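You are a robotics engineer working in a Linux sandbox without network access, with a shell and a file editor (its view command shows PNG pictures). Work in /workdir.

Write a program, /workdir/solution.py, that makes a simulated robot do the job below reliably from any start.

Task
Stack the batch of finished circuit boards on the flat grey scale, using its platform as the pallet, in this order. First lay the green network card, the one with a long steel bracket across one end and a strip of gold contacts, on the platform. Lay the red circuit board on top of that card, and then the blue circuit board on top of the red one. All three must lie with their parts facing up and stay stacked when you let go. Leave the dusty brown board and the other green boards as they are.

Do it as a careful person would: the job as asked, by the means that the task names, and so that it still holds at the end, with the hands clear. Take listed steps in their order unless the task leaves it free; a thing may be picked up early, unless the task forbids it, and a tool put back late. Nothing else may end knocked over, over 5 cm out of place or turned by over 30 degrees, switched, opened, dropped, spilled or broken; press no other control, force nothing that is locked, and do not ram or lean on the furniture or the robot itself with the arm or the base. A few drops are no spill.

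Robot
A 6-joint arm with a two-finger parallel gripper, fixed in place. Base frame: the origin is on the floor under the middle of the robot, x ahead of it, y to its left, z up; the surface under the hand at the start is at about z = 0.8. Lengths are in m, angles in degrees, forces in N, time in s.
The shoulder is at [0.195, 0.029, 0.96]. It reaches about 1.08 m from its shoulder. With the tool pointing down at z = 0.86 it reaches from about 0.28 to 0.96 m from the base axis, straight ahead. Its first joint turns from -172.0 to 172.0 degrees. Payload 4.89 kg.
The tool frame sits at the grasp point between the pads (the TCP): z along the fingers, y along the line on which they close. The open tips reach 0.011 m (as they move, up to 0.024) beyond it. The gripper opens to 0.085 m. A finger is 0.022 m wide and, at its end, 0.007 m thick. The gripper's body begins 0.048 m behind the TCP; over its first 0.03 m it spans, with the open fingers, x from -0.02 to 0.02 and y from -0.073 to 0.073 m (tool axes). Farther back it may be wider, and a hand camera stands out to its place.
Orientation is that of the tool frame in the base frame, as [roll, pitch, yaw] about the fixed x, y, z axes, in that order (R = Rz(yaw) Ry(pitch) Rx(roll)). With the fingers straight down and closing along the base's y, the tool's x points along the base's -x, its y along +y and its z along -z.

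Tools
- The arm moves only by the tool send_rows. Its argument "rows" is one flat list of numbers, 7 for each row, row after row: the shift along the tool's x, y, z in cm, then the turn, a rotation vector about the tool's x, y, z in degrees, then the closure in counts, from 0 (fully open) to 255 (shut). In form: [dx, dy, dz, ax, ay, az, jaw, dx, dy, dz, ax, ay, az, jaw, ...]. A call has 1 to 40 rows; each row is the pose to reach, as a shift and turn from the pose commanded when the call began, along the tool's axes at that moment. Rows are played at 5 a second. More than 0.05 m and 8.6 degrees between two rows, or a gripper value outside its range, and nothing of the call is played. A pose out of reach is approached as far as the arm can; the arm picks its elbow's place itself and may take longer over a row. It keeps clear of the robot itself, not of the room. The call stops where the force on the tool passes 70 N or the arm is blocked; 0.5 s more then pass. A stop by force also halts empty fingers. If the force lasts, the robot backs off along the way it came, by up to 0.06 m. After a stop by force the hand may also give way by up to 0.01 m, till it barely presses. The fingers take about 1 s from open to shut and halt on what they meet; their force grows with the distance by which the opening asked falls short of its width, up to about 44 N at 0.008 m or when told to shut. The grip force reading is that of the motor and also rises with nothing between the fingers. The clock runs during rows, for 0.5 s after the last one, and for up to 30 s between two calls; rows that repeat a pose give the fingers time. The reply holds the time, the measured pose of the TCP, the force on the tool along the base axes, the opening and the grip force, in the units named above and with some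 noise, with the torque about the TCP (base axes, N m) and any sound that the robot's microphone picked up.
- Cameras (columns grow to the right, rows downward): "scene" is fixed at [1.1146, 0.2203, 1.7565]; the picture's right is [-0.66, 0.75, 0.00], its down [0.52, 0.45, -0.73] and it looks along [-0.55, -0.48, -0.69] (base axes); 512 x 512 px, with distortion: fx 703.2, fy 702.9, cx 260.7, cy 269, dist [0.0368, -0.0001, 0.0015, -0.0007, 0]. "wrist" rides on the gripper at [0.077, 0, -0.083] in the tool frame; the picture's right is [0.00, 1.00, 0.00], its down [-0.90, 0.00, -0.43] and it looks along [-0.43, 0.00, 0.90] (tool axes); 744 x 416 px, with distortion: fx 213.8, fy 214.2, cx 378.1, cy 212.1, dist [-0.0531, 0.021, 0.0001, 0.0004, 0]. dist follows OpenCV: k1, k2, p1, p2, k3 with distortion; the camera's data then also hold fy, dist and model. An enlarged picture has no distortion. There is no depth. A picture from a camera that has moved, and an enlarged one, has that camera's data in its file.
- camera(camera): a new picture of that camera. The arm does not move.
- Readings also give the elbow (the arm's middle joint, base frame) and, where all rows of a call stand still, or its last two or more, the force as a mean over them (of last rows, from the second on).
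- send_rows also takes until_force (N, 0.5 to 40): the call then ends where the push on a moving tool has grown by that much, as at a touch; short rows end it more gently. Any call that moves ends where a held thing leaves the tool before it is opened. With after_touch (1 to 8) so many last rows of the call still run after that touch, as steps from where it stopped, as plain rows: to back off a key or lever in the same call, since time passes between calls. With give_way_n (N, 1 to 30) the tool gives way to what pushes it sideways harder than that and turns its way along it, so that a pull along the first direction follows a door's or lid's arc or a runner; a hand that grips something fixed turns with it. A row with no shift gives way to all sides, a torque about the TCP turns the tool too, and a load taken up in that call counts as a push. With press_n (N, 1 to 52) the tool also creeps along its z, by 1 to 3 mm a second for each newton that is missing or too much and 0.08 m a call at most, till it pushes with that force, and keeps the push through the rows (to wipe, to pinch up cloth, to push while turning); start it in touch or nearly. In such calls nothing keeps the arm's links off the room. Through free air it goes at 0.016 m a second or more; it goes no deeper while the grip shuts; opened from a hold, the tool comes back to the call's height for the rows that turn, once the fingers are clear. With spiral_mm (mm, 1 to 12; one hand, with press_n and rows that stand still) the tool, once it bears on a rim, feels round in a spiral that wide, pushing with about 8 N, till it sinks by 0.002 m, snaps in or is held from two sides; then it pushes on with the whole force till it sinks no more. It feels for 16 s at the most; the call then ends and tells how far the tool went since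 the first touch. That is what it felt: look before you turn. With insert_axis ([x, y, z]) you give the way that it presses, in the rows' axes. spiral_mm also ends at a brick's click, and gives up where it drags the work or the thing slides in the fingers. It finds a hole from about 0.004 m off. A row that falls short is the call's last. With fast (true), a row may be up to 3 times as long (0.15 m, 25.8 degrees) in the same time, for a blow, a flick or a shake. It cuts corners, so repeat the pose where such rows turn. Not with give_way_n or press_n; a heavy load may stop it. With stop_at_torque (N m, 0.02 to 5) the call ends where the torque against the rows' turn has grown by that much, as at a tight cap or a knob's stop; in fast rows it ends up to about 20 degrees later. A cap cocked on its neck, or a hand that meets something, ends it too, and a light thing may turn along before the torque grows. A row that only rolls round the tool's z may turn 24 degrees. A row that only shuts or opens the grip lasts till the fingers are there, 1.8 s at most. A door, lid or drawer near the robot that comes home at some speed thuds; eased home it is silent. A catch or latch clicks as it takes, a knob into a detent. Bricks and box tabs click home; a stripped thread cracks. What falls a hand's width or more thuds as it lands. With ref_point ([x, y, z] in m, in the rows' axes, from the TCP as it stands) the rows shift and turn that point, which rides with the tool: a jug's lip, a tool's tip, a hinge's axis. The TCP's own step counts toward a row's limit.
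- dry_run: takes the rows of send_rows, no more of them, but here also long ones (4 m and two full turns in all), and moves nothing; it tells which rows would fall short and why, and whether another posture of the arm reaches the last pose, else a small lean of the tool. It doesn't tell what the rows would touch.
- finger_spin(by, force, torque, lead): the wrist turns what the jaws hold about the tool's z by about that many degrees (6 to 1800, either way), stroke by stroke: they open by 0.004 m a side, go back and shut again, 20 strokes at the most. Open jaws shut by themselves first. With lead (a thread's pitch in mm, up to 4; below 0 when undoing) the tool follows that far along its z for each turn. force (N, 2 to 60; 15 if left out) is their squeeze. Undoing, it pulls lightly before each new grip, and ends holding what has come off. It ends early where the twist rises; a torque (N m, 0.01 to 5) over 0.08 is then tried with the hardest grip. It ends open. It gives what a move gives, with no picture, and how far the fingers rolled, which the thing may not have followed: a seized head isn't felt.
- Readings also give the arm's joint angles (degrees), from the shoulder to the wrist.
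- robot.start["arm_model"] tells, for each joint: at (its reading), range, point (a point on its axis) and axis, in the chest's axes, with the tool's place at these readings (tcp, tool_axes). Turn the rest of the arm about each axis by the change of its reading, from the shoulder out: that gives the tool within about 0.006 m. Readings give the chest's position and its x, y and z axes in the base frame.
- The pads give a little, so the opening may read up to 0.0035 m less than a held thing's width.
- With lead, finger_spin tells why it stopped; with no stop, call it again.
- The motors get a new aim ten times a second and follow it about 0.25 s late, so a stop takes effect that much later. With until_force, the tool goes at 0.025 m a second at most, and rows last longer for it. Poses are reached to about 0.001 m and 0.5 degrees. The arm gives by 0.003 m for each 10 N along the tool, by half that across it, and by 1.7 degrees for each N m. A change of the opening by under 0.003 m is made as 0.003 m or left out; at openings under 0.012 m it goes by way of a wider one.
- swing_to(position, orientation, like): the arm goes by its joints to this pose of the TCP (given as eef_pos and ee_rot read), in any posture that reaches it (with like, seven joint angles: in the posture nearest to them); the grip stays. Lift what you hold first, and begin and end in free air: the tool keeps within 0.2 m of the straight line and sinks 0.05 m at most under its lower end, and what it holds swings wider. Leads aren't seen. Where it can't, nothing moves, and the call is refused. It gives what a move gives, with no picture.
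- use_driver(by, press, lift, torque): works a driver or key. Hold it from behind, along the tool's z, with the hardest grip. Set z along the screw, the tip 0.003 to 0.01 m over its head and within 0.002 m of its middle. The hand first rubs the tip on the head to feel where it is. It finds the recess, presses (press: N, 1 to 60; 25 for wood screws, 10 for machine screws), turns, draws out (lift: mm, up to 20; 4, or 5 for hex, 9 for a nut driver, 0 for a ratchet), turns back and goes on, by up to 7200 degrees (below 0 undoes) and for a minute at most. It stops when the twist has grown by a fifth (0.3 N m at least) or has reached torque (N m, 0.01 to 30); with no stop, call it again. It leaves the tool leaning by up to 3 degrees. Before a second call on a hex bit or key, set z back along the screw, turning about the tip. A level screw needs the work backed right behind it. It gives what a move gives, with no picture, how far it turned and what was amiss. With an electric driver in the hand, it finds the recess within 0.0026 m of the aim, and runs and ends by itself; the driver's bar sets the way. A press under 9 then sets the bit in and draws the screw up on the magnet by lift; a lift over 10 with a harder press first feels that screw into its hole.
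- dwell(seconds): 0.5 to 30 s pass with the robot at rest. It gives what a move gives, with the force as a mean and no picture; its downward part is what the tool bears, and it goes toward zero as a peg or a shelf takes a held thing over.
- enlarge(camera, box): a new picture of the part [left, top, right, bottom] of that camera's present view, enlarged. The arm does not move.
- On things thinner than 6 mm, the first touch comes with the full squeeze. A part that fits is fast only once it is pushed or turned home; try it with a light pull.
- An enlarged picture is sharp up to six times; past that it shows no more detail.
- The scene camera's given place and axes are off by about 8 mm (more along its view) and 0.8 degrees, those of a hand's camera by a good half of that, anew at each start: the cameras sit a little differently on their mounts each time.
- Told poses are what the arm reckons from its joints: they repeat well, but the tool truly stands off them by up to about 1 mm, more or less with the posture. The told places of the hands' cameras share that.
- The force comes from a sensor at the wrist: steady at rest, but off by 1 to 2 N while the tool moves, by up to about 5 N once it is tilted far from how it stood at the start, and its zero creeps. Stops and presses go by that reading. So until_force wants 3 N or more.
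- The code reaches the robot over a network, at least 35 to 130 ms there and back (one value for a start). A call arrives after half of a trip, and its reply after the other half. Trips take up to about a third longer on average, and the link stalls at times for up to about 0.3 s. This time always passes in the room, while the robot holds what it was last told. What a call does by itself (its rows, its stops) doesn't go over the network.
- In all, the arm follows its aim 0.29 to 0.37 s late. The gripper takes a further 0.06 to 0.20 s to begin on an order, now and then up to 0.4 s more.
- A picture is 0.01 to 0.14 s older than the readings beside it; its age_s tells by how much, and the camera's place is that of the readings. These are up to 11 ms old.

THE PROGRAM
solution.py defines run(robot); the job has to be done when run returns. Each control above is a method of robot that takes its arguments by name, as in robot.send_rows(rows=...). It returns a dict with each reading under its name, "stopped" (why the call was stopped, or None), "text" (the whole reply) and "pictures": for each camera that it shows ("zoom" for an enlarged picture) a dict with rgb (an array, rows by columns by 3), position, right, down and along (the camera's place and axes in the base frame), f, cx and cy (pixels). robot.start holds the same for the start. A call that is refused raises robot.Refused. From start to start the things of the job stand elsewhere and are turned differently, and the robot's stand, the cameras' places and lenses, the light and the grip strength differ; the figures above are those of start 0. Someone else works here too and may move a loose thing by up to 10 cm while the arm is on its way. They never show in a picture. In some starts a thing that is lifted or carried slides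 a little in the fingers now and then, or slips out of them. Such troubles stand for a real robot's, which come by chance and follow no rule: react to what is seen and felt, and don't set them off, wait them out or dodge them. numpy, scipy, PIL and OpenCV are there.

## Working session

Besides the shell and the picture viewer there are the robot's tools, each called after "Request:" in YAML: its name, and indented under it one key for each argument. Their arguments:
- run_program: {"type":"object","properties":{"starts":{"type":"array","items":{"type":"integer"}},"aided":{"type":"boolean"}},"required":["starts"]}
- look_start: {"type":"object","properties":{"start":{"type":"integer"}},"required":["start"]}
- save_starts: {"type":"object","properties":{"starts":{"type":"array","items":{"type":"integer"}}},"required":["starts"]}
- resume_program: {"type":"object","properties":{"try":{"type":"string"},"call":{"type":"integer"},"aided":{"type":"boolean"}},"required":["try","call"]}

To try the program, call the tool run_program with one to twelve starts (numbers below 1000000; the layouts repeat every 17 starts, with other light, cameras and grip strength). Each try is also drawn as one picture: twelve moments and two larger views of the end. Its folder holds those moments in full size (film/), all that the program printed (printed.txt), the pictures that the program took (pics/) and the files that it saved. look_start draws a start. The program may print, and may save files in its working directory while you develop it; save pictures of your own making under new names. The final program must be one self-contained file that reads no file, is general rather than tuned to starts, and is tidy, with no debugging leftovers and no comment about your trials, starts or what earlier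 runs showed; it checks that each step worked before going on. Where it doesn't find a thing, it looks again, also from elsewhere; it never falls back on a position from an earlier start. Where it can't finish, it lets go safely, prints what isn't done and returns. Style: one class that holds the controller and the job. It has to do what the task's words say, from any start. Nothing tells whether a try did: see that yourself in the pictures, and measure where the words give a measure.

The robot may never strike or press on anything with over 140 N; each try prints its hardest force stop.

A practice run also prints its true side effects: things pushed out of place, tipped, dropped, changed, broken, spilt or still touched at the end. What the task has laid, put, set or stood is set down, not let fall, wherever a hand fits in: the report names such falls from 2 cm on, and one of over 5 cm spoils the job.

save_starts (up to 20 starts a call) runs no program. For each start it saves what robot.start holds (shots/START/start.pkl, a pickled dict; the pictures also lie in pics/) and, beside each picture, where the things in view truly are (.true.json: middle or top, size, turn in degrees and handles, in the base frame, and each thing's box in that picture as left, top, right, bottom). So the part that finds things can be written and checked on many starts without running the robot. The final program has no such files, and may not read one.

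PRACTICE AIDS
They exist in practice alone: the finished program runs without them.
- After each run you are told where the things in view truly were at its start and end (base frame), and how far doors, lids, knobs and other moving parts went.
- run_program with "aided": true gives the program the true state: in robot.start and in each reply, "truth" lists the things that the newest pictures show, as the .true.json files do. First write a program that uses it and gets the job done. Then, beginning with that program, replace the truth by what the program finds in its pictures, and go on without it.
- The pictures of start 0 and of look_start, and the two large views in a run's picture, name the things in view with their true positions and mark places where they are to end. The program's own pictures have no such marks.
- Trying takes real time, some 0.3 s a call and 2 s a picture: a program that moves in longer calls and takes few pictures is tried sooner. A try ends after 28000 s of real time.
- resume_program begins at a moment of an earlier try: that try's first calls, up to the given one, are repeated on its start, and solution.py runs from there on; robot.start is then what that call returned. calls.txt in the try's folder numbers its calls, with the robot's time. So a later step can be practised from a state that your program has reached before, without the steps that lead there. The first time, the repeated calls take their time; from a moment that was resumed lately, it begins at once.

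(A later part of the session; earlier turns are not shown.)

Request:
run_program:
  starts: [156,157,158,159,160,161,162,163,164,165,166,167]

```text
start 156: the program ran to its end; ended at 227 s after 97 calls; force stops 0; side effects: none; picture: runs/031_start156/film.png
truly, at the start (base frame, m): network card middle [0.82, -0.385, 0.811], turned -137.0 degrees; parts scale pan top [0.494, -0.239, 0.818], turned -135.0 degrees; donor board middle [0.268, -0.373, 0.805], turned 137.0 degrees; blue circuit board middle [0.424, -0.717, 0.805], turned 156.0 degrees; parts scale middle [0.481, -0.226, 0.809], turned -135.0 degrees; tin signal modulator middle [0.661, -0.368, 0.813], turned -143.0 degrees; blue wire middle [0.643, -0.404, 0.804]; red wire middle [0.647, -0.388, 0.803]; black wire middle [0.65, -0.414, 0.808]; orange wire middle [0.652, -0.392, 0.805]; cell contact slider middle [0.453, -0.537, 0.839], slid to 0.0 (shut 0.0, open 0.007); black wire middle [0.657, -0.404, 0.807]; nylon socket middle [0.707, -0.387, 0.809], turned -133.0 degrees; parts scale tare button middle [0.381, -0.204, 0.819], slid to -0.0 (shut 0.0, open 0.002); phone coupler middle [0.719, -0.418, 0.81], turned -102.0 degrees; small zip bag middle [0.72, -0.364, 0.803], turned -134.0 degrees
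truly, at the end (base frame, m): network card middle [0.493, -0.233, 0.827], turned -135.0 degrees; parts scale pan top [0.494, -0.239, 0.818], turned -135.0 degrees; donor board middle [0.499, -0.254, 0.836], turned -44.0 degrees; blue circuit board middle [0.499, -0.254, 0.846], turned 135.0 degrees; parts scale middle [0.481, -0.226, 0.809], turned -135.0 degrees; tin signal modulator middle [0.661, -0.368, 0.813], turned -143.0 degrees; red wire middle [0.647, -0.388, 0.803]; orange wire middle [0.652, -0.392, 0.805]; parts scale tare button middle [0.381, -0.204, 0.819], slid to -0.0 (shut 0.0, open 0.002); blue wire middle [0.643, -0.404, 0.804]; black wire middle [0.657, -0.404, 0.807]; black wire middle [0.65, -0.414, 0.808]; 20-pin memory chip marked 006 middle [0.71, -0.285, 0.805], turned -147.0 degrees; 20-pin memory chip marked 005 middle [0.717, -0.293, 0.805], turned -157.0 degrees; 16-pin memory chip middle [0.724, -0.305, 0.805], turned -143.0 degrees; nylon socket middle [0.707, -0.387, 0.809], turned -133.0 degrees
truly, parts that move: cell contact slider slides from 0 (shut) to 7 (open) mm: 0 at the start, 0 to 0 on the way, 0 at the end; parts scale tare button slides from 0 (shut) to 2 (open) mm: -0 at the start, -0 to -0 on the way, -0 at the end; cell tester load key slides from 0 (shut) to 2 (open) mm: -0 at the start, -0 to -0 on the way, -0 at the end; board preheater power switch slides from 0 (shut) to 12 (open) mm: 0 at the start, 0 to 0 on the way, 0 at the end; sprung cell contact slides from 0 (shut) to 4 (open) mm: -0 at the start, -0 to -0 on the way, -0 at the end; fume fan power switch slides from 0 (shut) to 12 (open) mm: 0 at the start, 0 to 0 on the way, 0 at the end
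The network card lies on the scale.
The red board lies on the network card.
The blue board lies on the red board.

start 157: the program ran to its end; ended at 259 s after 117 calls; force stops 0; side effects: none; picture: runs/031_start157/film.png
truly, at the start (base frame, m): network card middle [0.749, -0.385, 0.811], turned -137.0 degrees; parts scale pan top [0.423, -0.239, 0.818], turned -135.0 degrees; donor board middle [0.12, -0.514, 0.805], turned 77.0 degrees; blue circuit board middle [0.359, -0.725, 0.805], turned -25.0 degrees; cell contact slider middle [0.383, -0.537, 0.839], slid to 0.0 (shut 0.0, open 0.007); cell tester load key middle [0.36, -0.585, 0.828], slid to -0.0 (shut 0.0, open 0.002); cell tester middle [0.385, -0.576, 0.821], turned -135.0 degrees; parts scale middle [0.41, -0.226, 0.809], turned -135.0 degrees; parts scale tare button middle [0.31, -0.204, 0.819], slid to -0.0 (shut 0.0, open 0.002); blue wire middle [0.573, -0.404, 0.804]; black wire middle [0.579, -0.414, 0.808]; red wire middle [0.576, -0.388, 0.803]; orange wire middle [0.582, -0.392, 0.805]; black wire middle [0.586, -0.404, 0.807]; tin signal modulator middle [0.591, -0.368, 0.813], turned -143.0 degrees; aa battery middle [0.307, -0.627, 0.807], turned -45.0 degrees
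truly, at the end (base frame, m): network card middle [0.422, -0.234, 0.827], turned -135.0 degrees; parts scale pan top [0.423, -0.239, 0.818], turned -135.0 degrees; donor board middle [0.428, -0.254, 0.836], turned -44.0 degrees; blue circuit board middle [0.428, -0.254, 0.846], turned 136.0 degrees; parts scale middle [0.41, -0.226, 0.809], turned -135.0 degrees; tin signal modulator middle [0.591, -0.368, 0.813], turned -143.0 degrees; red wire middle [0.576, -0.388, 0.803]; orange wire middle [0.582, -0.392, 0.805]; blue wire middle [0.573, -0.404, 0.804]; parts scale tare button middle [0.31, -0.204, 0.819], slid to -0.0 (shut 0.0, open 0.002); black wire middle [0.586, -0.404, 0.807]; black wire middle [0.579, -0.414, 0.808]; 20-pin memory chip marked 006 middle [0.64, -0.285, 0.805], turned -147.0 degrees; 20-pin memory chip marked 005 middle [0.646, -0.293, 0.805], turned -157.0 degrees; 16-pin memory chip middle [0.654, -0.305, 0.805], turned -143.0 degrees; nylon socket middle [0.636, -0.387, 0.809], turned -133.0 degrees
truly, parts that move: cell contact slider slides from 0 (shut) to 7 (open) mm: 0 at the start, 0 to 0 on the way, 0 at the end; cell tester load key slides from 0 (shut) to 2 (open) mm: -0 at the start, -0 to -0 on the way, -0 at the end; parts scale tare button slides from 0 (shut) to 2 (open) mm: -0 at the start, -0 to -0 on the way, -0 at the end; board preheater power switch slides from 0 (shut) to 12 (open) mm: 0 at the start, 0 to 0 on the way, 0 at the end; sprung cell contact slides from 0 (shut) to 4 (open) mm: -0 at the start, -0 to -0 on the way, -0 at the end; fume fan power switch slides from 0 (shut) to 12 (open) mm: 0 at the start, 0 to 0 on the way, 0 at the end
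The network card lies on the scale.
The red board lies on the network card.
The blue board slipped out of the fingers.
The blue board lies on the red board.

start 158: the program ran to its end; ended at 262 s after 123 calls; force stops 0; side effects: none; picture: runs/031_start158/film.png
truly, at the start (base frame, m): network card middle [0.82, -0.385, 0.811], turned -137.0 degrees; parts scale pan top [0.494, -0.239, 0.818], turned -135.0 degrees; donor board middle [0.285, -0.366, 0.805], turned -81.0 degrees; blue circuit board middle [0.435, -0.739, 0.805], turned -135.0 degrees; parts scale middle [0.481, -0.226, 0.809], turned -135.0 degrees; parts scale tare button middle [0.381, -0.204, 0.819], slid to -0.0 (shut 0.0, open 0.002); edge connector adapter middle [0.743, -0.246, 0.804], turned -140.0 degrees; 20-pin memory chip marked 006 middle [0.71, -0.285, 0.805], turned -147.0 degrees; jumper board middle [0.802, -0.212, 0.811], turned -118.0 degrees; 20-pin memory chip marked 005 middle [0.717, -0.293, 0.805], turned -157.0 degrees; 16-pin memory chip middle [0.724, -0.306, 0.805], turned -143.0 degrees; clear relay middle [0.771, -0.287, 0.812], turned -128.0 degrees; tin signal modulator middle [0.661, -0.368, 0.813], turned -143.0 degrees; slot cover middle [0.72, -0.336, 0.805], turned -104.0 degrees; nylon plug middle [0.752, -0.334, 0.808], turned -111.0 degrees; printer port bracket middle [0.852, -0.247, 0.813], turned -127.0 degrees
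truly, at the end (base frame, m): network card middle [0.494, -0.234, 0.827], turned -135.0 degrees; parts scale pan top [0.494, -0.239, 0.818], turned -135.0 degrees; donor board middle [0.499, -0.254, 0.836], turned -43.0 degrees; blue circuit board middle [0.497, -0.256, 0.846], turned 137.0 degrees; parts scale middle [0.481, -0.226, 0.809], turned -135.0 degrees; tin signal modulator middle [0.661, -0.368, 0.813], turned -143.0 degrees; red wire middle [0.646, -0.388, 0.803]; orange wire middle [0.652, -0.392, 0.805]; parts scale tare button middle [0.381, -0.204, 0.819], slid to -0.0 (shut 0.0, open 0.002); blue wire middle [0.643, -0.404, 0.804]; black wire middle [0.657, -0.405, 0.807]; black wire middle [0.65, -0.414, 0.808]; 20-pin memory chip marked 006 middle [0.71, -0.285, 0.805], turned -147.0 degrees; 20-pin memory chip marked 005 middle [0.717, -0.293, 0.805], turned -157.0 degrees; 16-pin memory chip middle [0.724, -0.306, 0.805], turned -143.0 degrees; nylon socket middle [0.707, -0.387, 0.809], turned -133.0 degrees
truly, parts that move: parts scale tare button slides from 0 (shut) to 2 (open) mm: -0 at the start, -0 to -0 on the way, -0 at the end; cell tester load key slides from 0 (shut) to 2 (open) mm: -0 at the start, -0 to -0 on the way, -0 at the end; cell contact slider slides from 0 (shut) to 7 (open) mm: 0 at the start, 0 to 0 on the way, 0 at the end; board preheater power switch slides from 0 (shut) to 12 (open) mm: 0 at the start, 0 to 0 on the way, 0 at the end; fan rotor turns from 0 (shut) to 360 (open) degrees: -0 at the start, -0 to -0 on the way, -0 at the end; sprung cell contact slides from 0 (shut) to 4 (open) mm: -0 at the start, -0 to -0 on the way, -0 at the end; fume fan power switch slides from 0 (shut) to 12 (open) mm: 0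 at the start, 0 to 0 on the way, 0 at the end
The network card lies on the scale.
The red board lies on the network card.
The blue board slipped out of the fingers.
The blue board slipped out of the fingers.
The blue board lies on the red board.

start 159: the program ran to its end; ended at 237 s after 95 calls; force stops 0; side effects: none; picture: runs/031_start159/film.png
truly, at the start (base frame, m): network card middle [0.785, -0.42, 0.811], turned -137.0 degrees; parts scale pan top [0.458, -0.274, 0.818], turned -135.0 degrees; donor board middle [0.286, -0.541, 0.805], turned -71.0 degrees; blue circuit board middle [0.39, -0.778, 0.805], turned -34.0 degrees; jumper board middle [0.767, -0.248, 0.811], turned -118.0 degrees; edge connector adapter middle [0.708, -0.281, 0.804], turned -140.0 degrees; 20-pin memory chip marked 006 middle [0.675, -0.32, 0.805], turned -147.0 degrees; 20-pin memory chip marked 005 middle [0.682, -0.329, 0.805], turned -157.0 degrees; parts scale middle [0.446, -0.262, 0.809], turned -135.0 degrees; clear relay middle [0.735, -0.322, 0.812], turned -128.0 degrees; 16-pin memory chip middle [0.689, -0.341, 0.805], turned -143.0 degrees; printer port bracket middle [0.817, -0.282, 0.813], turned -127.0 degrees; slot cover middle [0.685, -0.371, 0.805], turned -104.0 degrees; nylon plug middle [0.716, -0.369, 0.808], turned -111.0 degrees; tin signal modulator middle [0.626, -0.403, 0.813], turned -143.0 degrees; ribbon cable middle [0.836, -0.321, 0.818], its own corners [[0.836, -0.272, 0.807], [0.818, -0.299, 0.806], [0.852, -0.41, 0.804], [0.882, -0.396, 0.805]], 73% lying open
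truly, at the end (base frame, m): network card middle [0.457, -0.268, 0.827], turned -135.0 degrees; parts scale pan top [0.458, -0.274, 0.818], turned -135.0 degrees; donor board middle [0.462, -0.289, 0.836], turned -44.0 degrees; blue circuit board middle [0.46, -0.293, 0.846], turned 135.0 degrees; parts scale middle [0.446, -0.262, 0.809], turned -135.0 degrees; tin signal modulator middle [0.626, -0.403, 0.813], turned -143.0 degrees; red wire middle [0.611, -0.423, 0.803]; orange wire middle [0.617, -0.428, 0.805]; parts scale tare button middle [0.346, -0.24, 0.819], slid to -0.0 (shut 0.0, open 0.002); blue wire middle [0.608, -0.439, 0.804]; black wire middle [0.622, -0.44, 0.807]; black wire middle [0.614, -0.45, 0.808]; 20-pin memory chip marked 006 middle [0.675, -0.32, 0.805], turned -147.0 degrees; 20-pin memory chip marked 005 middle [0.682, -0.329, 0.805], turned -157.0 degrees; 16-pin memory chip middle [0.689, -0.341, 0.805], turned -143.0 degrees; nylon socket middle [0.671, -0.422, 0.809], turned -133.0 degrees
truly, parts that move: cell contact slider slides from 0 (shut) to 7 (open) mm: 0 at the start, 0 to 0 on the way, 0 at the end; cell tester load key slides from 0 (shut) to 2 (open) mm: -0 at the start, -0 to -0 on the way, -0 at the end; sprung cell contact slides from 0 (shut) to 4 (open) mm: -0 at the start, -0 to -0 on the way, -0 at the end; parts scale tare button slides from 0 (shut) to 2 (open) mm: -0 at the start, -0 to -0 on the way, -0 at the end; board preheater power switch slides from 0 (shut) to 12 (open) mm: 0 at the start, 0 to 0 on the way, 0 at the end; fume fan power switch slides from 0 (shut) to 12 (open) mm: 0 at the start, 0 to 0 on the way, 0 at the end
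The network card lies on the scale.
The red board lies on the network card.
The blue board lies on the red board.

start 160: the program ran to its end; ended at 225 s after 95 calls; force stops 0; side effects: none; picture: runs/031_start160/film.png
truly, at the start (base frame, m): network card middle [0.82, -0.385, 0.811], turned -137.0 degrees; parts scale pan top [0.494, -0.239, 0.818], turned -135.0 degrees; donor board middle [0.359, -0.431, 0.805], turned -32.0 degrees; blue circuit board middle [0.435, -0.739, 0.805], turned -135.0 degrees; solder reel middle [0.184, -0.799, 0.812], turned -127.0 degrees; brass tip cleaner middle [0.136, -0.85, 0.81], turned -135.0 degrees; board with two cracked joints middle [0.279, -0.753, 0.805], turned -131.0 degrees; aa battery middle [0.338, -0.667, 0.807], turned -45.0 degrees; soldering iron middle [0.192, -0.904, 0.842], turned -135.0 degrees; aa battery middle [0.358, -0.647, 0.807], turned -45.0 degrees; iron stand middle [0.198, -0.898, 0.825], turned -135.0 degrees; aa battery middle [0.377, -0.627, 0.807], turned -45.0 degrees; brown circuit board middle [0.354, -0.827, 0.805], turned -135.0 degrees; cell tester load key middle [0.431, -0.585, 0.828], slid to -0.0 (shut 0.0, open 0.002); iron lead middle [0.227, -0.964, 0.804]; cell contact slider middle [0.453, -0.537, 0.839], slid to 0.0 (shut 0.0, open 0.007)
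truly, at the end (base frame, m): network card middle [0.494, -0.233, 0.827], turned -135.0 degrees; parts scale pan top [0.494, -0.239, 0.818], turned -135.0 degrees; donor board middle [0.5, -0.254, 0.836], turned -45.0 degrees; blue circuit board middle [0.499, -0.256, 0.846], turned 134.0 degrees; parts scale middle [0.481, -0.226, 0.809], turned -135.0 degrees; tin signal modulator middle [0.661, -0.368, 0.813], turned -143.0 degrees; red wire middle [0.647, -0.388, 0.803]; orange wire middle [0.652, -0.392, 0.805]; blue wire middle [0.643, -0.404, 0.804]; parts scale tare button middle [0.381, -0.204, 0.819], slid to -0.0 (shut 0.0, open 0.002); black wire middle [0.657, -0.404, 0.807]; black wire middle [0.65, -0.414, 0.808]; 20-pin memory chip marked 006 middle [0.71, -0.285, 0.805], turned -147.0 degrees; 20-pin memory chip marked 005 middle [0.717, -0.293, 0.805], turned -157.0 degrees; 16-pin memory chip middle [0.724, -0.305, 0.805], turned -143.0 degrees; nylon socket middle [0.707, -0.387, 0.809], turned -133.0 degrees
truly, parts that move: cell tester load key slides from 0 (shut) to 2 (open) mm: -0 at the start, -0 to -0 on the way, -0 at the end; cell contact slider slides from 0 (shut) to 7 (open) mm: 0 at the start, 0 to 0 on the way, 0 at the end; parts scale tare button slides from 0 (shut) to 2 (open) mm: -0 at the start, -0 to -0 on the way, -0 at the end; board preheater power switch slides from 0 (shut) to 12 (open) mm: 0 at the start, 0 to 0 on the way, 0 at the end; sprung cell contact slides from 0 (shut) to 4 (open) mm: -0 at the start, -0 to -0 on the way, -0 at the end; fume fan power switch slides from 0 (shut) to 12 (open) mm: 0 at the start, 0 to 0 on the way, 0 at the end
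The network card lies on the scale.
The red board lies on the network card.
The blue board lies on the red board.

start 161: the program ran to its end; ended at 278 s after 138 calls; force stops 0; side effects: none; picture: runs/031_start161/film.png
truly, at the start (base frame, m): network card middle [0.82, -0.385, 0.811], turned -137.0 degrees; parts scale pan top [0.494, -0.239, 0.818], turned -135.0 degrees; donor board middle [0.253, -0.402, 0.805], turned -157.0 degrees; blue circuit board middle [0.608, -0.569, 0.805], turned 146.0 degrees; cell contact slider middle [0.453, -0.537, 0.839], slid to 0.0 (shut 0.0, open 0.007); cell tester load key middle [0.431, -0.585, 0.828], slid to -0.0 (shut 0.0, open 0.002); cell tester middle [0.456, -0.576, 0.821], turned -135.0 degrees; parts scale tare button middle [0.381, -0.204, 0.819], slid to -0.0 (shut 0.0, open 0.002); aa battery middle [0.377, -0.627, 0.807], turned -45.0 degrees; aa battery middle [0.358, -0.647, 0.807], turned -45.0 degrees; parts scale middle [0.481, -0.226, 0.809], turned -135.0 degrees; aa battery middle [0.338, -0.667, 0.807], turned -45.0 degrees; used cell box middle [0.543, -0.653, 0.821], turned -135.0 degrees; blue wire middle [0.643, -0.404, 0.804]; black wire middle [0.65, -0.414, 0.808]; red wire middle [0.647, -0.388, 0.803]
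truly, at the end (base frame, m): network card middle [0.494, -0.234, 0.827], turned -135.0 degrees; parts scale pan top [0.494, -0.239, 0.818], turned -135.0 degrees; donor board middle [0.499, -0.254, 0.836], turned -45.0 degrees; blue circuit board middle [0.499, -0.254, 0.846], turned 135.0 degrees; parts scale middle [0.481, -0.226, 0.809], turned -135.0 degrees; tin signal modulator middle [0.661, -0.368, 0.813], turned -143.0 degrees; red wire middle [0.647, -0.388, 0.803]; orange wire middle [0.652, -0.392, 0.805]; blue wire middle [0.643, -0.404, 0.804]; parts scale tare button middle [0.381, -0.204, 0.819], slid to -0.0 (shut 0.0, open 0.002); black wire middle [0.657, -0.404, 0.807]; black wire middle [0.65, -0.414, 0.808]; 20-pin memory chip marked 006 middle [0.71, -0.285, 0.805], turned -147.0 degrees; 20-pin memory chip marked 005 middle [0.717, -0.293, 0.805], turned -157.0 degrees; 16-pin memory chip middle [0.724, -0.305, 0.805], turned -143.0 degrees; nylon socket middle [0.707, -0.387, 0.809], turned -133.0 degrees
truly, parts that move: cell contact slider slides from 0 (shut) to 7 (open) mm: 0 at the start, 0 to 0 on the way, 0 at the end; cell tester load key slides from 0 (shut) to 2 (open) mm: -0 at the start, -0 to -0 on the way, -0 at the end; parts scale tare button slides from 0 (shut) to 2 (open) mm: -0 at the start, -0 to -0 on the way, -0 at the end; board preheater power switch slides from 0 (shut) to 12 (open) mm: 0 at the start, 0 to 0 on the way, 0 at the end; sprung cell contact slides from 0 (shut) to 4 (open) mm: -0 at the start, -0 to -0 on the way, -0 at the end
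The network card slipped out of the fingers.
The network card lies on the scale.
The red board lies on the network card.
The blue board slipped out of the fingers.
The blue board lies on the red board.

start 162: the program ran to its end; ended at 278 s after 139 calls; force stops 0; side effects: none; picture: runs/031_start162/film.png
truly, at the start (base frame, m): network card middle [0.82, -0.314, 0.811], turned -137.0 degrees; parts scale pan top [0.494, -0.168, 0.818], turned -135.0 degrees; donor board middle [0.282, -0.452, 0.805], turned 9.0 degrees; blue circuit board middle [0.435, -0.668, 0.805], turned -135.0 degrees; cell contact slider middle [0.453, -0.466, 0.839], slid to 0.0 (shut 0.0, open 0.007); parts scale tare button middle [0.381, -0.134, 0.819], slid to -0.0 (shut 0.0, open 0.002); cell tester load key middle [0.431, -0.514, 0.828], slid to -0.0 (shut 0.0, open 0.002); cell tester middle [0.456, -0.505, 0.821], turned -135.0 degrees; parts scale middle [0.481, -0.155, 0.809], turned -135.0 degrees; aa battery middle [0.377, -0.556, 0.807], turned -45.0 degrees; aa battery middle [0.358, -0.576, 0.807], turned -45.0 degrees; aa battery middle [0.338, -0.596, 0.807], turned -45.0 degrees; blue wire middle [0.643, -0.333, 0.804]; red wire middle [0.647, -0.317, 0.803]; black wire middle [0.65, -0.343, 0.808]; used cell box middle [0.543, -0.583, 0.821], turned -135.0 degrees
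truly, at the end (base frame, m): network card middle [0.492, -0.162, 0.827], turned -135.0 degrees; parts scale pan top [0.494, -0.168, 0.818], turned -135.0 degrees; donor board middle [0.499, -0.183, 0.836], turned -45.0 degrees; blue circuit board middle [0.498, -0.183, 0.846], turned 135.0 degrees; parts scale middle [0.481, -0.155, 0.809], turned -135.0 degrees; tin signal modulator middle [0.661, -0.297, 0.813], turned -143.0 degrees; red wire middle [0.647, -0.317, 0.803]; orange wire middle [0.652, -0.321, 0.805]; parts scale tare button middle [0.381, -0.134, 0.819], slid to -0.0 (shut 0.0, open 0.002); blue wire middle [0.643, -0.333, 0.804]; black wire middle [0.657, -0.334, 0.807]; black wire middle [0.65, -0.343, 0.808]; 20-pin memory chip marked 006 middle [0.71, -0.214, 0.805], turned -147.0 degrees; 20-pin memory chip marked 005 middle [0.717, -0.223, 0.805], turned -157.0 degrees; 16-pin memory chip middle [0.724, -0.235, 0.805], turned -143.0 degrees; nylon socket middle [0.707, -0.316, 0.809], turned -133.0 degrees
truly, parts that move: cell contact slider slides from 0 (shut) to 7 (open) mm: 0 at the start, 0 to 0 on the way, 0 at the end; parts scale tare button slides from 0 (shut) to 2 (open) mm: -0 at the start, -0 to -0 on the way, -0 at the end; cell tester load key slides from 0 (shut) to 2 (open) mm: -0 at the start, -0 to -0 on the way, -0 at the end; fan rotor turns from 0 (shut) to 360 (open) degrees: -0 at the start, -0 to -0 on the way, -0 at the end; fume fan power switch slides from 0 (shut) to 12 (open) mm: 0 at the start, 0 to 0 on the way, 0 at the end; board preheater power switch slides from 0 (shut) to 12 (open) mm: 0 at the start, 0 to 0 on the way, 0 at the end; sprung cell contact slides from 0 (shut) to 4 (open) mm: -0 at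 the start, -0 to -0 on the way, -0 at the end
The network card lies on the scale.
The red board slipped out of the fingers.
The red board lies on the network card.
The blue board slipped out of the fingers.
The blue board lies on the red board.

start 163: the program ran to its end; ended at 228 s after 95 calls; force stops 0; side effects: none; picture: runs/031_start163/film.png
truly, at the start (base frame, m): network card middle [0.855, -0.35, 0.811], turned -137.0 degrees; parts scale pan top [0.529, -0.204, 0.818], turned -135.0 degrees; donor board middle [0.156, -0.431, 0.805], turned -89.0 degrees; blue circuit board middle [0.452, -0.66, 0.805], turned 42.0 degrees; solder reel middle [0.219, -0.764, 0.812], turned -127.0 degrees; brass tip cleaner middle [0.171, -0.815, 0.81], turned -135.0 degrees; board with two cracked joints middle [0.315, -0.718, 0.805], turned -131.0 degrees; soldering iron middle [0.228, -0.868, 0.842], turned -135.0 degrees; iron stand middle [0.234, -0.863, 0.825], turned -135.0 degrees; aa battery middle [0.373, -0.631, 0.807], turned -45.0 degrees; aa battery middle [0.393, -0.611, 0.807], turned -45.0 degrees; aa battery middle [0.413, -0.592, 0.807], turned -45.0 degrees; brown circuit board middle [0.389, -0.792, 0.805], turned -135.0 degrees; iron lead middle [0.262, -0.928, 0.804]
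truly, at the end (base frame, m): network card middle [0.527, -0.199, 0.827], turned -136.0 degrees; parts scale pan top [0.529, -0.204, 0.818], turned -135.0 degrees; donor board middle [0.533, -0.219, 0.836], turned -44.0 degrees; blue circuit board middle [0.532, -0.223, 0.846], turned 135.0 degrees; parts scale middle [0.516, -0.191, 0.809], turned -135.0 degrees; tin signal modulator middle [0.697, -0.333, 0.813], turned -143.0 degrees; red wire middle [0.682, -0.352, 0.803]; orange wire middle [0.688, -0.357, 0.805]; parts scale tare button middle [0.417, -0.169, 0.819], slid to -0.0 (shut 0.0, open 0.002); blue wire middle [0.679, -0.368, 0.804]; black wire middle [0.692, -0.369, 0.807]; black wire middle [0.685, -0.379, 0.808]; 20-pin memory chip marked 006 middle [0.746, -0.25, 0.805], turned -147.0 degrees; 20-pin memory chip marked 005 middle [0.752, -0.258, 0.805], turned -157.0 degrees; 16-pin memory chip middle [0.76, -0.27, 0.805], turned -143.0 degrees; nylon socket middle [0.742, -0.351, 0.809], turned -133.0 degrees
truly, parts that move: cell tester load key slides from 0 (shut) to 2 (open) mm: -0 at the start, -0 to -0 on the way, -0 at the end; cell contact slider slides from 0 (shut) to 7 (open) mm: 0 at the start, 0 to 0 on the way, 0 at the end; fan rotor turns from 0 (shut) to 360 (open) degrees: -0 at the start, -0 to -0 on the way, -0 at the end; board preheater power switch slides from 0 (shut) to 12 (open) mm: 0 at the start, 0 to 0 on the way, 0 at the end; sprung cell contact slides from 0 (shut) to 4 (open) mm: -0 at the start, -0 to -0 on the way, -0 at the end; parts scale tare button slides from 0 (shut) to 2 (open) mm: -0 at the start, -0 to -0 on the way, -0 at the end; fume fan power switch slides from 0 (shut) to 12 (open) mm: 0 at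 the start, 0 to 0 on the way, 0 at the end
The network card lies on the scale.
The red board lies on the network card.
The blue board lies on the red board.

start 164: the program ran to its end; ended at 264 s after 116 calls; force stops 0; side effects: none; picture: runs/031_start164/film.png
truly, at the start (base frame, m): network card middle [0.855, -0.42, 0.811], turned -137.0 degrees; parts scale pan top [0.529, -0.274, 0.818], turned -135.0 degrees; donor board middle [0.192, -0.606, 0.805], turned 113.0 degrees; blue circuit board middle [0.468, -0.731, 0.805], turned 137.0 degrees; parts scale tare button middle [0.417, -0.24, 0.819], slid to -0.0 (shut 0.0, open 0.002); parts scale middle [0.516, -0.262, 0.809], turned -135.0 degrees; cell contact slider middle [0.489, -0.572, 0.839], slid to 0.0 (shut 0.0, open 0.007); cell tester load key middle [0.466, -0.62, 0.828], slid to -0.0 (shut 0.0, open 0.002); cell tester middle [0.492, -0.612, 0.821], turned -135.0 degrees; aa battery middle [0.413, -0.662, 0.807], turned -45.0 degrees; red wire middle [0.682, -0.423, 0.803]; blue wire middle [0.679, -0.439, 0.804]; tin signal modulator middle [0.697, -0.403, 0.813], turned -143.0 degrees; orange wire middle [0.688, -0.428, 0.805]; black wire middle [0.685, -0.45, 0.808]; black wire middle [0.692, -0.44, 0.807]
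truly, at the end (base frame, m): network card middle [0.528, -0.269, 0.827], turned -136.0 degrees; parts scale pan top [0.529, -0.274, 0.818], turned -135.0 degrees; donor board middle [0.533, -0.289, 0.836], turned -45.0 degrees; blue circuit board middle [0.533, -0.29, 0.846], turned 135.0 degrees; parts scale middle [0.516, -0.262, 0.809], turned -135.0 degrees; tin signal modulator middle [0.697, -0.403, 0.813], turned -143.0 degrees; red wire middle [0.682, -0.423, 0.803]; orange wire middle [0.688, -0.428, 0.805]; parts scale tare button middle [0.417, -0.24, 0.819], slid to -0.0 (shut 0.0, open 0.002); blue wire middle [0.679, -0.439, 0.804]; black wire middle [0.692, -0.44, 0.807]; black wire middle [0.685, -0.45, 0.808]; 20-pin memory chip marked 006 middle [0.746, -0.32, 0.805], turned -147.0 degrees; 20-pin memory chip marked 005 middle [0.752, -0.329, 0.805], turned -157.0 degrees; 16-pin memory chip middle [0.76, -0.341, 0.805], turned -143.0 degrees; nylon socket middle [0.742, -0.422, 0.809], turned -133.0 degrees
truly, parts that move: parts scale tare button slides from 0 (shut) to 2 (open) mm: -0 at the start, -0 to -0 on the way, -0 at the end; cell contact slider slides from 0 (shut) to 7 (open) mm: 0 at the start, 0 to 0 on the way, 0 at the end; cell tester load key slides from 0 (shut) to 2 (open) mm: -0 at the start, -0 to -0 on the way, -0 at the end; board preheater power switch slides from 0 (shut) to 12 (open) mm: 0 at the start, 0 to 0 on the way, 0 at the end; sprung cell contact slides from 0 (shut) to 4 (open) mm: -0 at the start, -0 to -0 on the way, -0 at the end; fume fan power switch slides from 0 (shut) to 12 (open) mm: 0 at the start, 0 to 0 on the way, 0 at the end
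The network card lies on the scale.
The red board lies on the network card.
The blue board slipped out of the fingers.
The blue board lies on the red board.

start 165: the program ran to its end; ended at 233 s after 96 calls; force stops 0; side effects: none; picture: runs/031_start165/film.png
truly, at the start (base frame, m): network card middle [0.749, -0.385, 0.811], turned -137.0 degrees; parts scale pan top [0.423, -0.239, 0.818], turned -135.0 degrees; donor board middle [0.262, -0.484, 0.805], turned -156.0 degrees; blue circuit board middle [0.364, -0.739, 0.805], turned -135.0 degrees; cell contact slider middle [0.383, -0.537, 0.839], slid to 0.0 (shut 0.0, open 0.007); cell tester load key middle [0.36, -0.585, 0.828], slid to -0.0 (shut 0.0, open 0.002); cell tester middle [0.385, -0.576, 0.821], turned -135.0 degrees; aa battery middle [0.307, -0.627, 0.807], turned -45.0 degrees; aa battery middle [0.287, -0.647, 0.807], turned -45.0 degrees; aa battery middle [0.267, -0.667, 0.807], turned -45.0 degrees; used cell box middle [0.472, -0.653, 0.821], turned -135.0 degrees; parts scale tare button middle [0.31, -0.204, 0.819], slid to -0.0 (shut 0.0, open 0.002); parts scale middle [0.41, -0.226, 0.809], turned -135.0 degrees; insulating tape middle [0.523, -0.806, 1.229], turned -135.0 degrees; black wire middle [0.579, -0.414, 0.808]; blue wire middle [0.573, -0.404, 0.804]
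truly, at the end (base frame, m): network card middle [0.423, -0.233, 0.827], turned -135.0 degrees; parts scale pan top [0.423, -0.239, 0.818], turned -135.0 degrees; donor board middle [0.428, -0.254, 0.836], turned -44.0 degrees; blue circuit board middle [0.426, -0.257, 0.846], turned 135.0 degrees; parts scale middle [0.41, -0.226, 0.809], turned -135.0 degrees; tin signal modulator middle [0.591, -0.368, 0.813], turned -143.0 degrees; red wire middle [0.576, -0.388, 0.803]; orange wire middle [0.582, -0.392, 0.805]; blue wire middle [0.573, -0.404, 0.804]; parts scale tare button middle [0.31, -0.204, 0.819], slid to -0.0 (shut 0.0, open 0.002); black wire middle [0.586, -0.404, 0.807]; black wire middle [0.579, -0.414, 0.808]; 20-pin memory chip marked 006 middle [0.64, -0.285, 0.805], turned -147.0 degrees; 20-pin memory chip marked 005 middle [0.646, -0.293, 0.805], turned -157.0 degrees; 16-pin memory chip middle [0.654, -0.305, 0.805], turned -143.0 degrees; nylon socket middle [0.636, -0.387, 0.809], turned -133.0 degrees
truly, parts that move: cell contact slider slides from 0 (shut) to 7 (open) mm: 0 at the start, 0 to 0 on the way, 0 at the end; cell tester load key slides from 0 (shut) to 2 (open) mm: -0 at the start, -0 to -0 on the way, -0 at the end; parts scale tare button slides from 0 (shut) to 2 (open) mm: -0 at the start, -0 to -0 on the way, -0 at the end; board preheater power switch slides from 0 (shut) to 12 (open) mm: 0 at the start, 0 to 0 on the way, 0 at the end; sprung cell contact slides from 0 (shut) to 4 (open) mm: -0 at the start, -0 to -0 on the way, -0 at the end; fume fan power switch slides from 0 (shut) to 12 (open) mm: 0 at the start, 0 to 0 on the way, 0 at the end
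The network card lies on the scale.
The red board lies on the network card.
The blue board lies on the red board.

start 166: the program ran to its end; ended at 258 s after 106 calls; force stops 0; side effects: none; picture: runs/031_start166/film.png
truly, at the start (base frame, m): network card middle [0.785, -0.42, 0.811], turned -137.0 degrees; parts scale pan top [0.458, -0.274, 0.818], turned -135.0 degrees; donor board middle [0.183, -0.493, 0.805], turned 113.0 degrees; blue circuit board middle [0.4, -0.774, 0.805], turned -135.0 degrees; parts scale tare button middle [0.346, -0.24, 0.819], slid to -0.0 (shut 0.0, open 0.002); parts scale middle [0.446, -0.262, 0.809], turned -135.0 degrees; cell contact slider middle [0.418, -0.572, 0.839], slid to 0.0 (shut 0.0, open 0.007); cell tester load key middle [0.395, -0.62, 0.828], slid to -0.0 (shut 0.0, open 0.002); cell tester middle [0.421, -0.612, 0.821], turned -135.0 degrees; red wire middle [0.611, -0.423, 0.803]; tin signal modulator middle [0.626, -0.403, 0.813], turned -143.0 degrees; blue wire middle [0.608, -0.439, 0.804]; orange wire middle [0.617, -0.428, 0.805]; black wire middle [0.614, -0.45, 0.808]; black wire middle [0.622, -0.44, 0.807]; aa battery middle [0.342, -0.662, 0.807], turned -45.0 degrees
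truly, at the end (base frame, m): network card middle [0.458, -0.269, 0.827], turned -135.0 degrees; parts scale pan top [0.458, -0.274, 0.818], turned -135.0 degrees; donor board middle [0.464, -0.289, 0.836], turned -45.0 degrees; blue circuit board middle [0.464, -0.29, 0.846], turned 136.0 degrees; parts scale middle [0.446, -0.262, 0.809], turned -135.0 degrees; tin signal modulator middle [0.626, -0.403, 0.813], turned -143.0 degrees; red wire middle [0.611, -0.423, 0.803]; orange wire middle [0.617, -0.428, 0.805]; blue wire middle [0.608, -0.439, 0.804]; parts scale tare button middle [0.346, -0.24, 0.819], slid to -0.0 (shut 0.0, open 0.002); black wire middle [0.622, -0.44, 0.807]; black wire middle [0.614, -0.45, 0.808]; 20-pin memory chip marked 006 middle [0.675, -0.32, 0.805], turned -147.0 degrees; 20-pin memory chip marked 005 middle [0.682, -0.329, 0.805], turned -157.0 degrees; 16-pin memory chip middle [0.689, -0.341, 0.805], turned -143.0 degrees; nylon socket middle [0.671, -0.422, 0.809], turned -133.0 degrees
truly, parts that move: parts scale tare button slides from 0 (shut) to 2 (open) mm: -0 at the start, -0 to -0 on the way, -0 at the end; cell contact slider slides from 0 (shut) to 7 (open) mm: 0 at the start, 0 to 0 on the way, 0 at the end; cell tester load key slides from 0 (shut) to 2 (open) mm: -0 at the start, -0 to -0 on the way, -0 at the end; board preheater power switch slides from 0 (shut) to 12 (open) mm: 0 at the start, 0 to 0 on the way, 0 at the end; sprung cell contact slides from 0 (shut) to 4 (open) mm: -0 at the start, -0 to -0 on the way, -0 at the end; fume fan power switch slides from 0 (shut) to 12 (open) mm: 0 at the start, 0 to 0 on the way, 0 at the end
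The network card lies on the scale.
The red board lies on the network card.
The blue board lies on the red board.

start 167: the program ran to its end; ended at 224 s after 95 calls; force stops 0; side effects: none; picture: runs/031_start167/film.png
truly, at the start (base frame, m): network card middle [0.785, -0.42, 0.811], turned -137.0 degrees; parts scale pan top [0.458, -0.274, 0.818], turned -135.0 degrees; donor board middle [0.326, -0.354, 0.805], turned -51.0 degrees; blue circuit board middle [0.4, -0.774, 0.805], turned -135.0 degrees; parts scale tare button middle [0.346, -0.24, 0.819], slid to -0.0 (shut 0.0, open 0.002); parts scale middle [0.446, -0.262, 0.809], turned -135.0 degrees; 20-pin memory chip marked 006 middle [0.675, -0.32, 0.805], turned -147.0 degrees; 20-pin memory chip marked 005 middle [0.682, -0.329, 0.805], turned -157.0 degrees; edge connector adapter middle [0.708, -0.281, 0.804], turned -140.0 degrees; tin signal modulator middle [0.626, -0.403, 0.813], turned -143.0 degrees; 16-pin memory chip middle [0.689, -0.341, 0.805], turned -143.0 degrees; red wire middle [0.611, -0.423, 0.803]
truly, at the end (base frame, m): network card middle [0.458, -0.269, 0.827], turned -135.0 degrees; parts scale pan top [0.458, -0.274, 0.818], turned -135.0 degrees; donor board middle [0.464, -0.29, 0.836], turned -44.0 degrees; blue circuit board middle [0.464, -0.291, 0.846], turned 136.0 degrees; parts scale middle [0.446, -0.262, 0.809], turned -135.0 degrees; tin signal modulator middle [0.626, -0.403, 0.813], turned -143.0 degrees; red wire middle [0.611, -0.423, 0.803]; orange wire middle [0.617, -0.428, 0.805]; blue wire middle [0.608, -0.439, 0.804]; parts scale tare button middle [0.346, -0.24, 0.819], slid to -0.0 (shut 0.0, open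 0.002); black wire middle [0.622, -0.44, 0.807]; black wire middle [0.614, -0.45, 0.808]; 20-pin memory chip marked 006 middle [0.675, -0.32, 0.805], turned -147.0 degrees; 20-pin memory chip marked 005 middle [0.682, -0.329, 0.805], turned -157.0 degrees; 16-pin memory chip middle [0.689, -0.341, 0.805], turned -143.0 degrees; nylon socket middle [0.671, -0.422, 0.809], turned -133.0 degrees
truly, parts that move: parts scale tare button slides from 0 (shut) to 2 (open) mm: -0 at the start, -0 to -0 on the way, -0 at the end; cell contact slider slides from 0 (shut) to 7 (open) mm: 0 at the start, 0 to 0 on the way, 0 at the end; cell tester load key slides from 0 (shut) to 2 (open) mm: -0 at the start, -0 to -0 on the way, -0 at the end; board preheater power switch slides from 0 (shut) to 12 (open) mm: 0 at the start, 0 to 0 on the way, 0 at the end; sprung cell contact slides from 0 (shut) to 4 (open) mm: -0 at the start, -0 to -0 on the way, -0 at the end; fume fan power switch slides from 0 (shut) to 12 (open) mm: 0 at the start, 0 to 0 on the way, 0 at the end
The network card lies on the scale.
The red board lies on the network card.
The blue board lies on the red board.
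```

```bash
cd /workdir && cmp solution.py runs/031_start167/solution.py && cmp solution.py runs/030_start144/solution.py && echo "file = tested file"; echo "tries with slips: $(grep -l slipped runs/03[01]_*/printed.txt | wc -l), slips: $(cat runs/03[01]_*/printed.txt | grep -c slipped)"; grep -l "Not done\|Stopping" runs/03[01]_*/printed.txt; grep -n -i "open(\|pickle\|truth\|debug\|imwrite\|^import\|^from\|^class " solution.py; grep -n "#" solution.py | cut -c1-140
```

```text
file = tested file
tries with slips: 10, slips: 19
6:import cv2
7:import numpy as np
8:from scipy.optimize import least_squares
9:from scipy.sparse import coo_matrix
10:from scipy.sparse.csgraph import dijkstra
11:from scipy.spatial.transform import Rotation
561:class Stacker:
13:BENCH = 800.0  # the height of the bench top
15:# ---------------------------------------------------------------- drawings
60:# mean: the overall colour; foot: from the top face down to what it rests on; grain: the size of its detail;
61:# outline: whether its edge is matched too; patch: the rectangle to search for (left, right, near, far);
62:# seat: where it rests on the tallest parts of the thing below, and leeway: how far off that it may lie;
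63:# grips: upright parts to pinch, as (x, y, yaw of the hand, shift of the pads along the part, width).
118:# ---------------------------------------------------------------- geometry
188:# ---------------------------------------------------------------- pictures
191:# The part of the wrist picture that the nearly shut fingers hide, in units of the focal length.
195:# From red, green and blue to brightness, red against green, and yellow against blue.
260:# ---------------------------------------------------------------- fitting drawings to pictures
431:# ---------------------------------------------------------------- the bench
434:MAP, CELL = (-100, 1100, -1100, 200), 10.0  # the bounds of the map of the bench, and the size of its cells
537:# ---------------------------------------------------------------- the robot and the job
541:PAN = pose((18, 0, 0))         # the middle of the platform in the scale's frame
542:DOWN = pose(turn=(180, 0, 0))  # the tool's frame in an upright frame
544:TIP = 23.8                     # from the TCP to the nearly shut fingertips
545:WRIST_OFFSET = 133             # how far the arm's wrist stands to the side of its first joint
546:AJAR, SHUT = 210, 255          # closures: ready to pinch a part, and pinching
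547:TRAVEL = BENCH + 90            # the lowest TCP height at which the empty hand travels
548:NEAR, REACH = 790, 905         # distances from the first joint: short of the wall shelf, and at full stretch
549:LIKELY, SURE = 0.36, 0.48      # scores of a match
550:FLAT = 7                       # a smaller tilt counts as none
551:PATIENCE = 3                   # how many misses it takes to give up on one way of pinching a board
552:ROUNDS = 36                    # how many times a board may be looked for before giving up
554:# Places from which to look over the bench: bearing, distance, turn of the hand, height over the bench.
575:        self.places = {}      # the latest known pose of each thing
577:        self.held = None      # the board in the fingers,
578:        self.in_hand = None   # its pose in the tool's frame,
579:        self.pinched = None   # and the opening at which it was taken
580:        self.doubted = None   # a stacked board that has just had a second look
583:    # ------------------------------------------------------------ moving
650:    # ------------------------------------------------------------ looking
732:    # ------------------------------------------------------------ picking up
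813:    # ------------------------------------------------------------ carrying and laying down
886:    # ------------------------------------------------------------ the job
```

View /workdir/runs/030_start155/film.png

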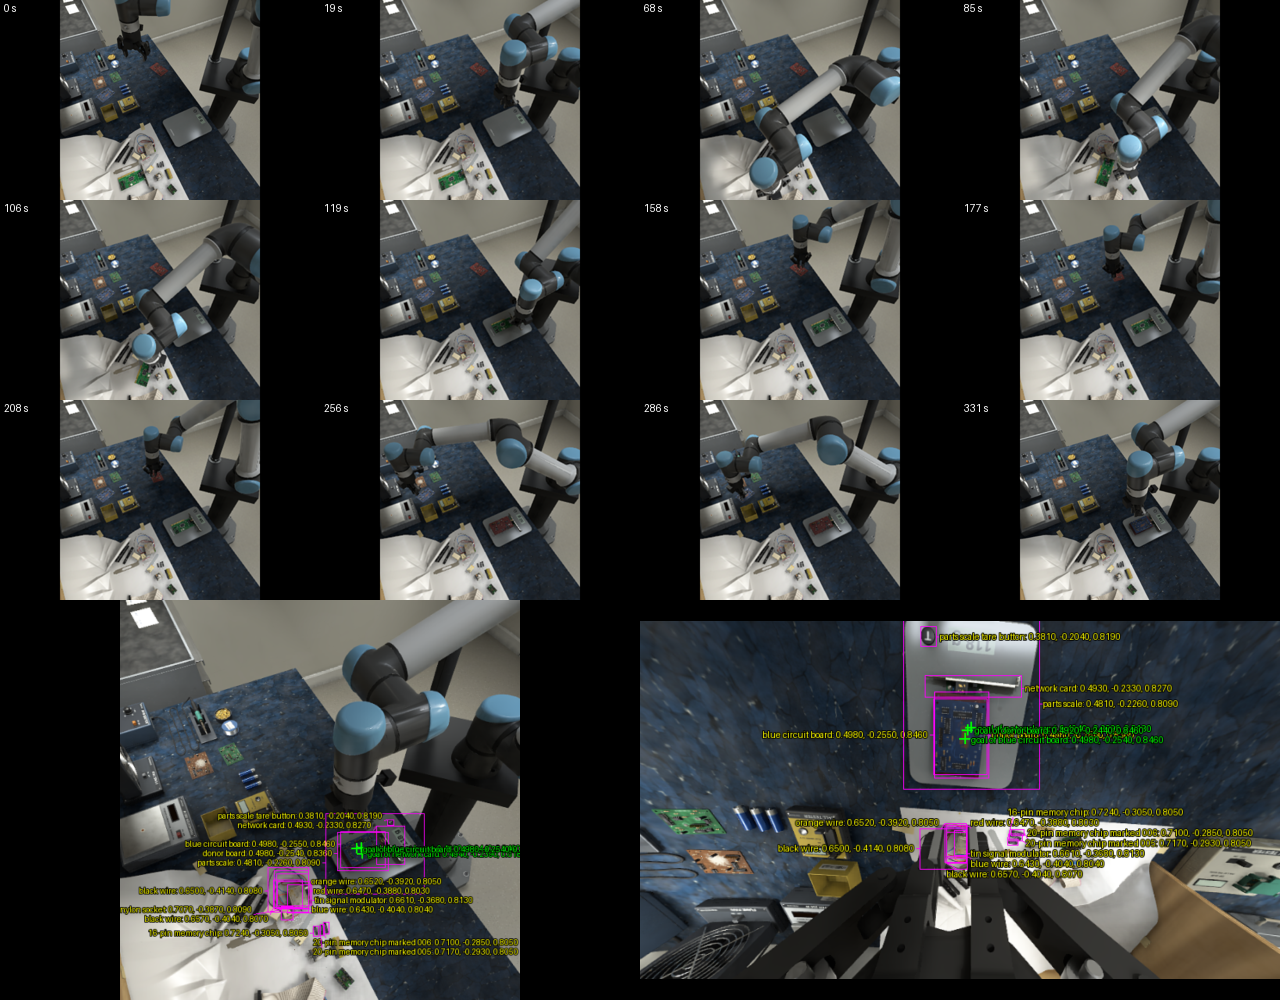

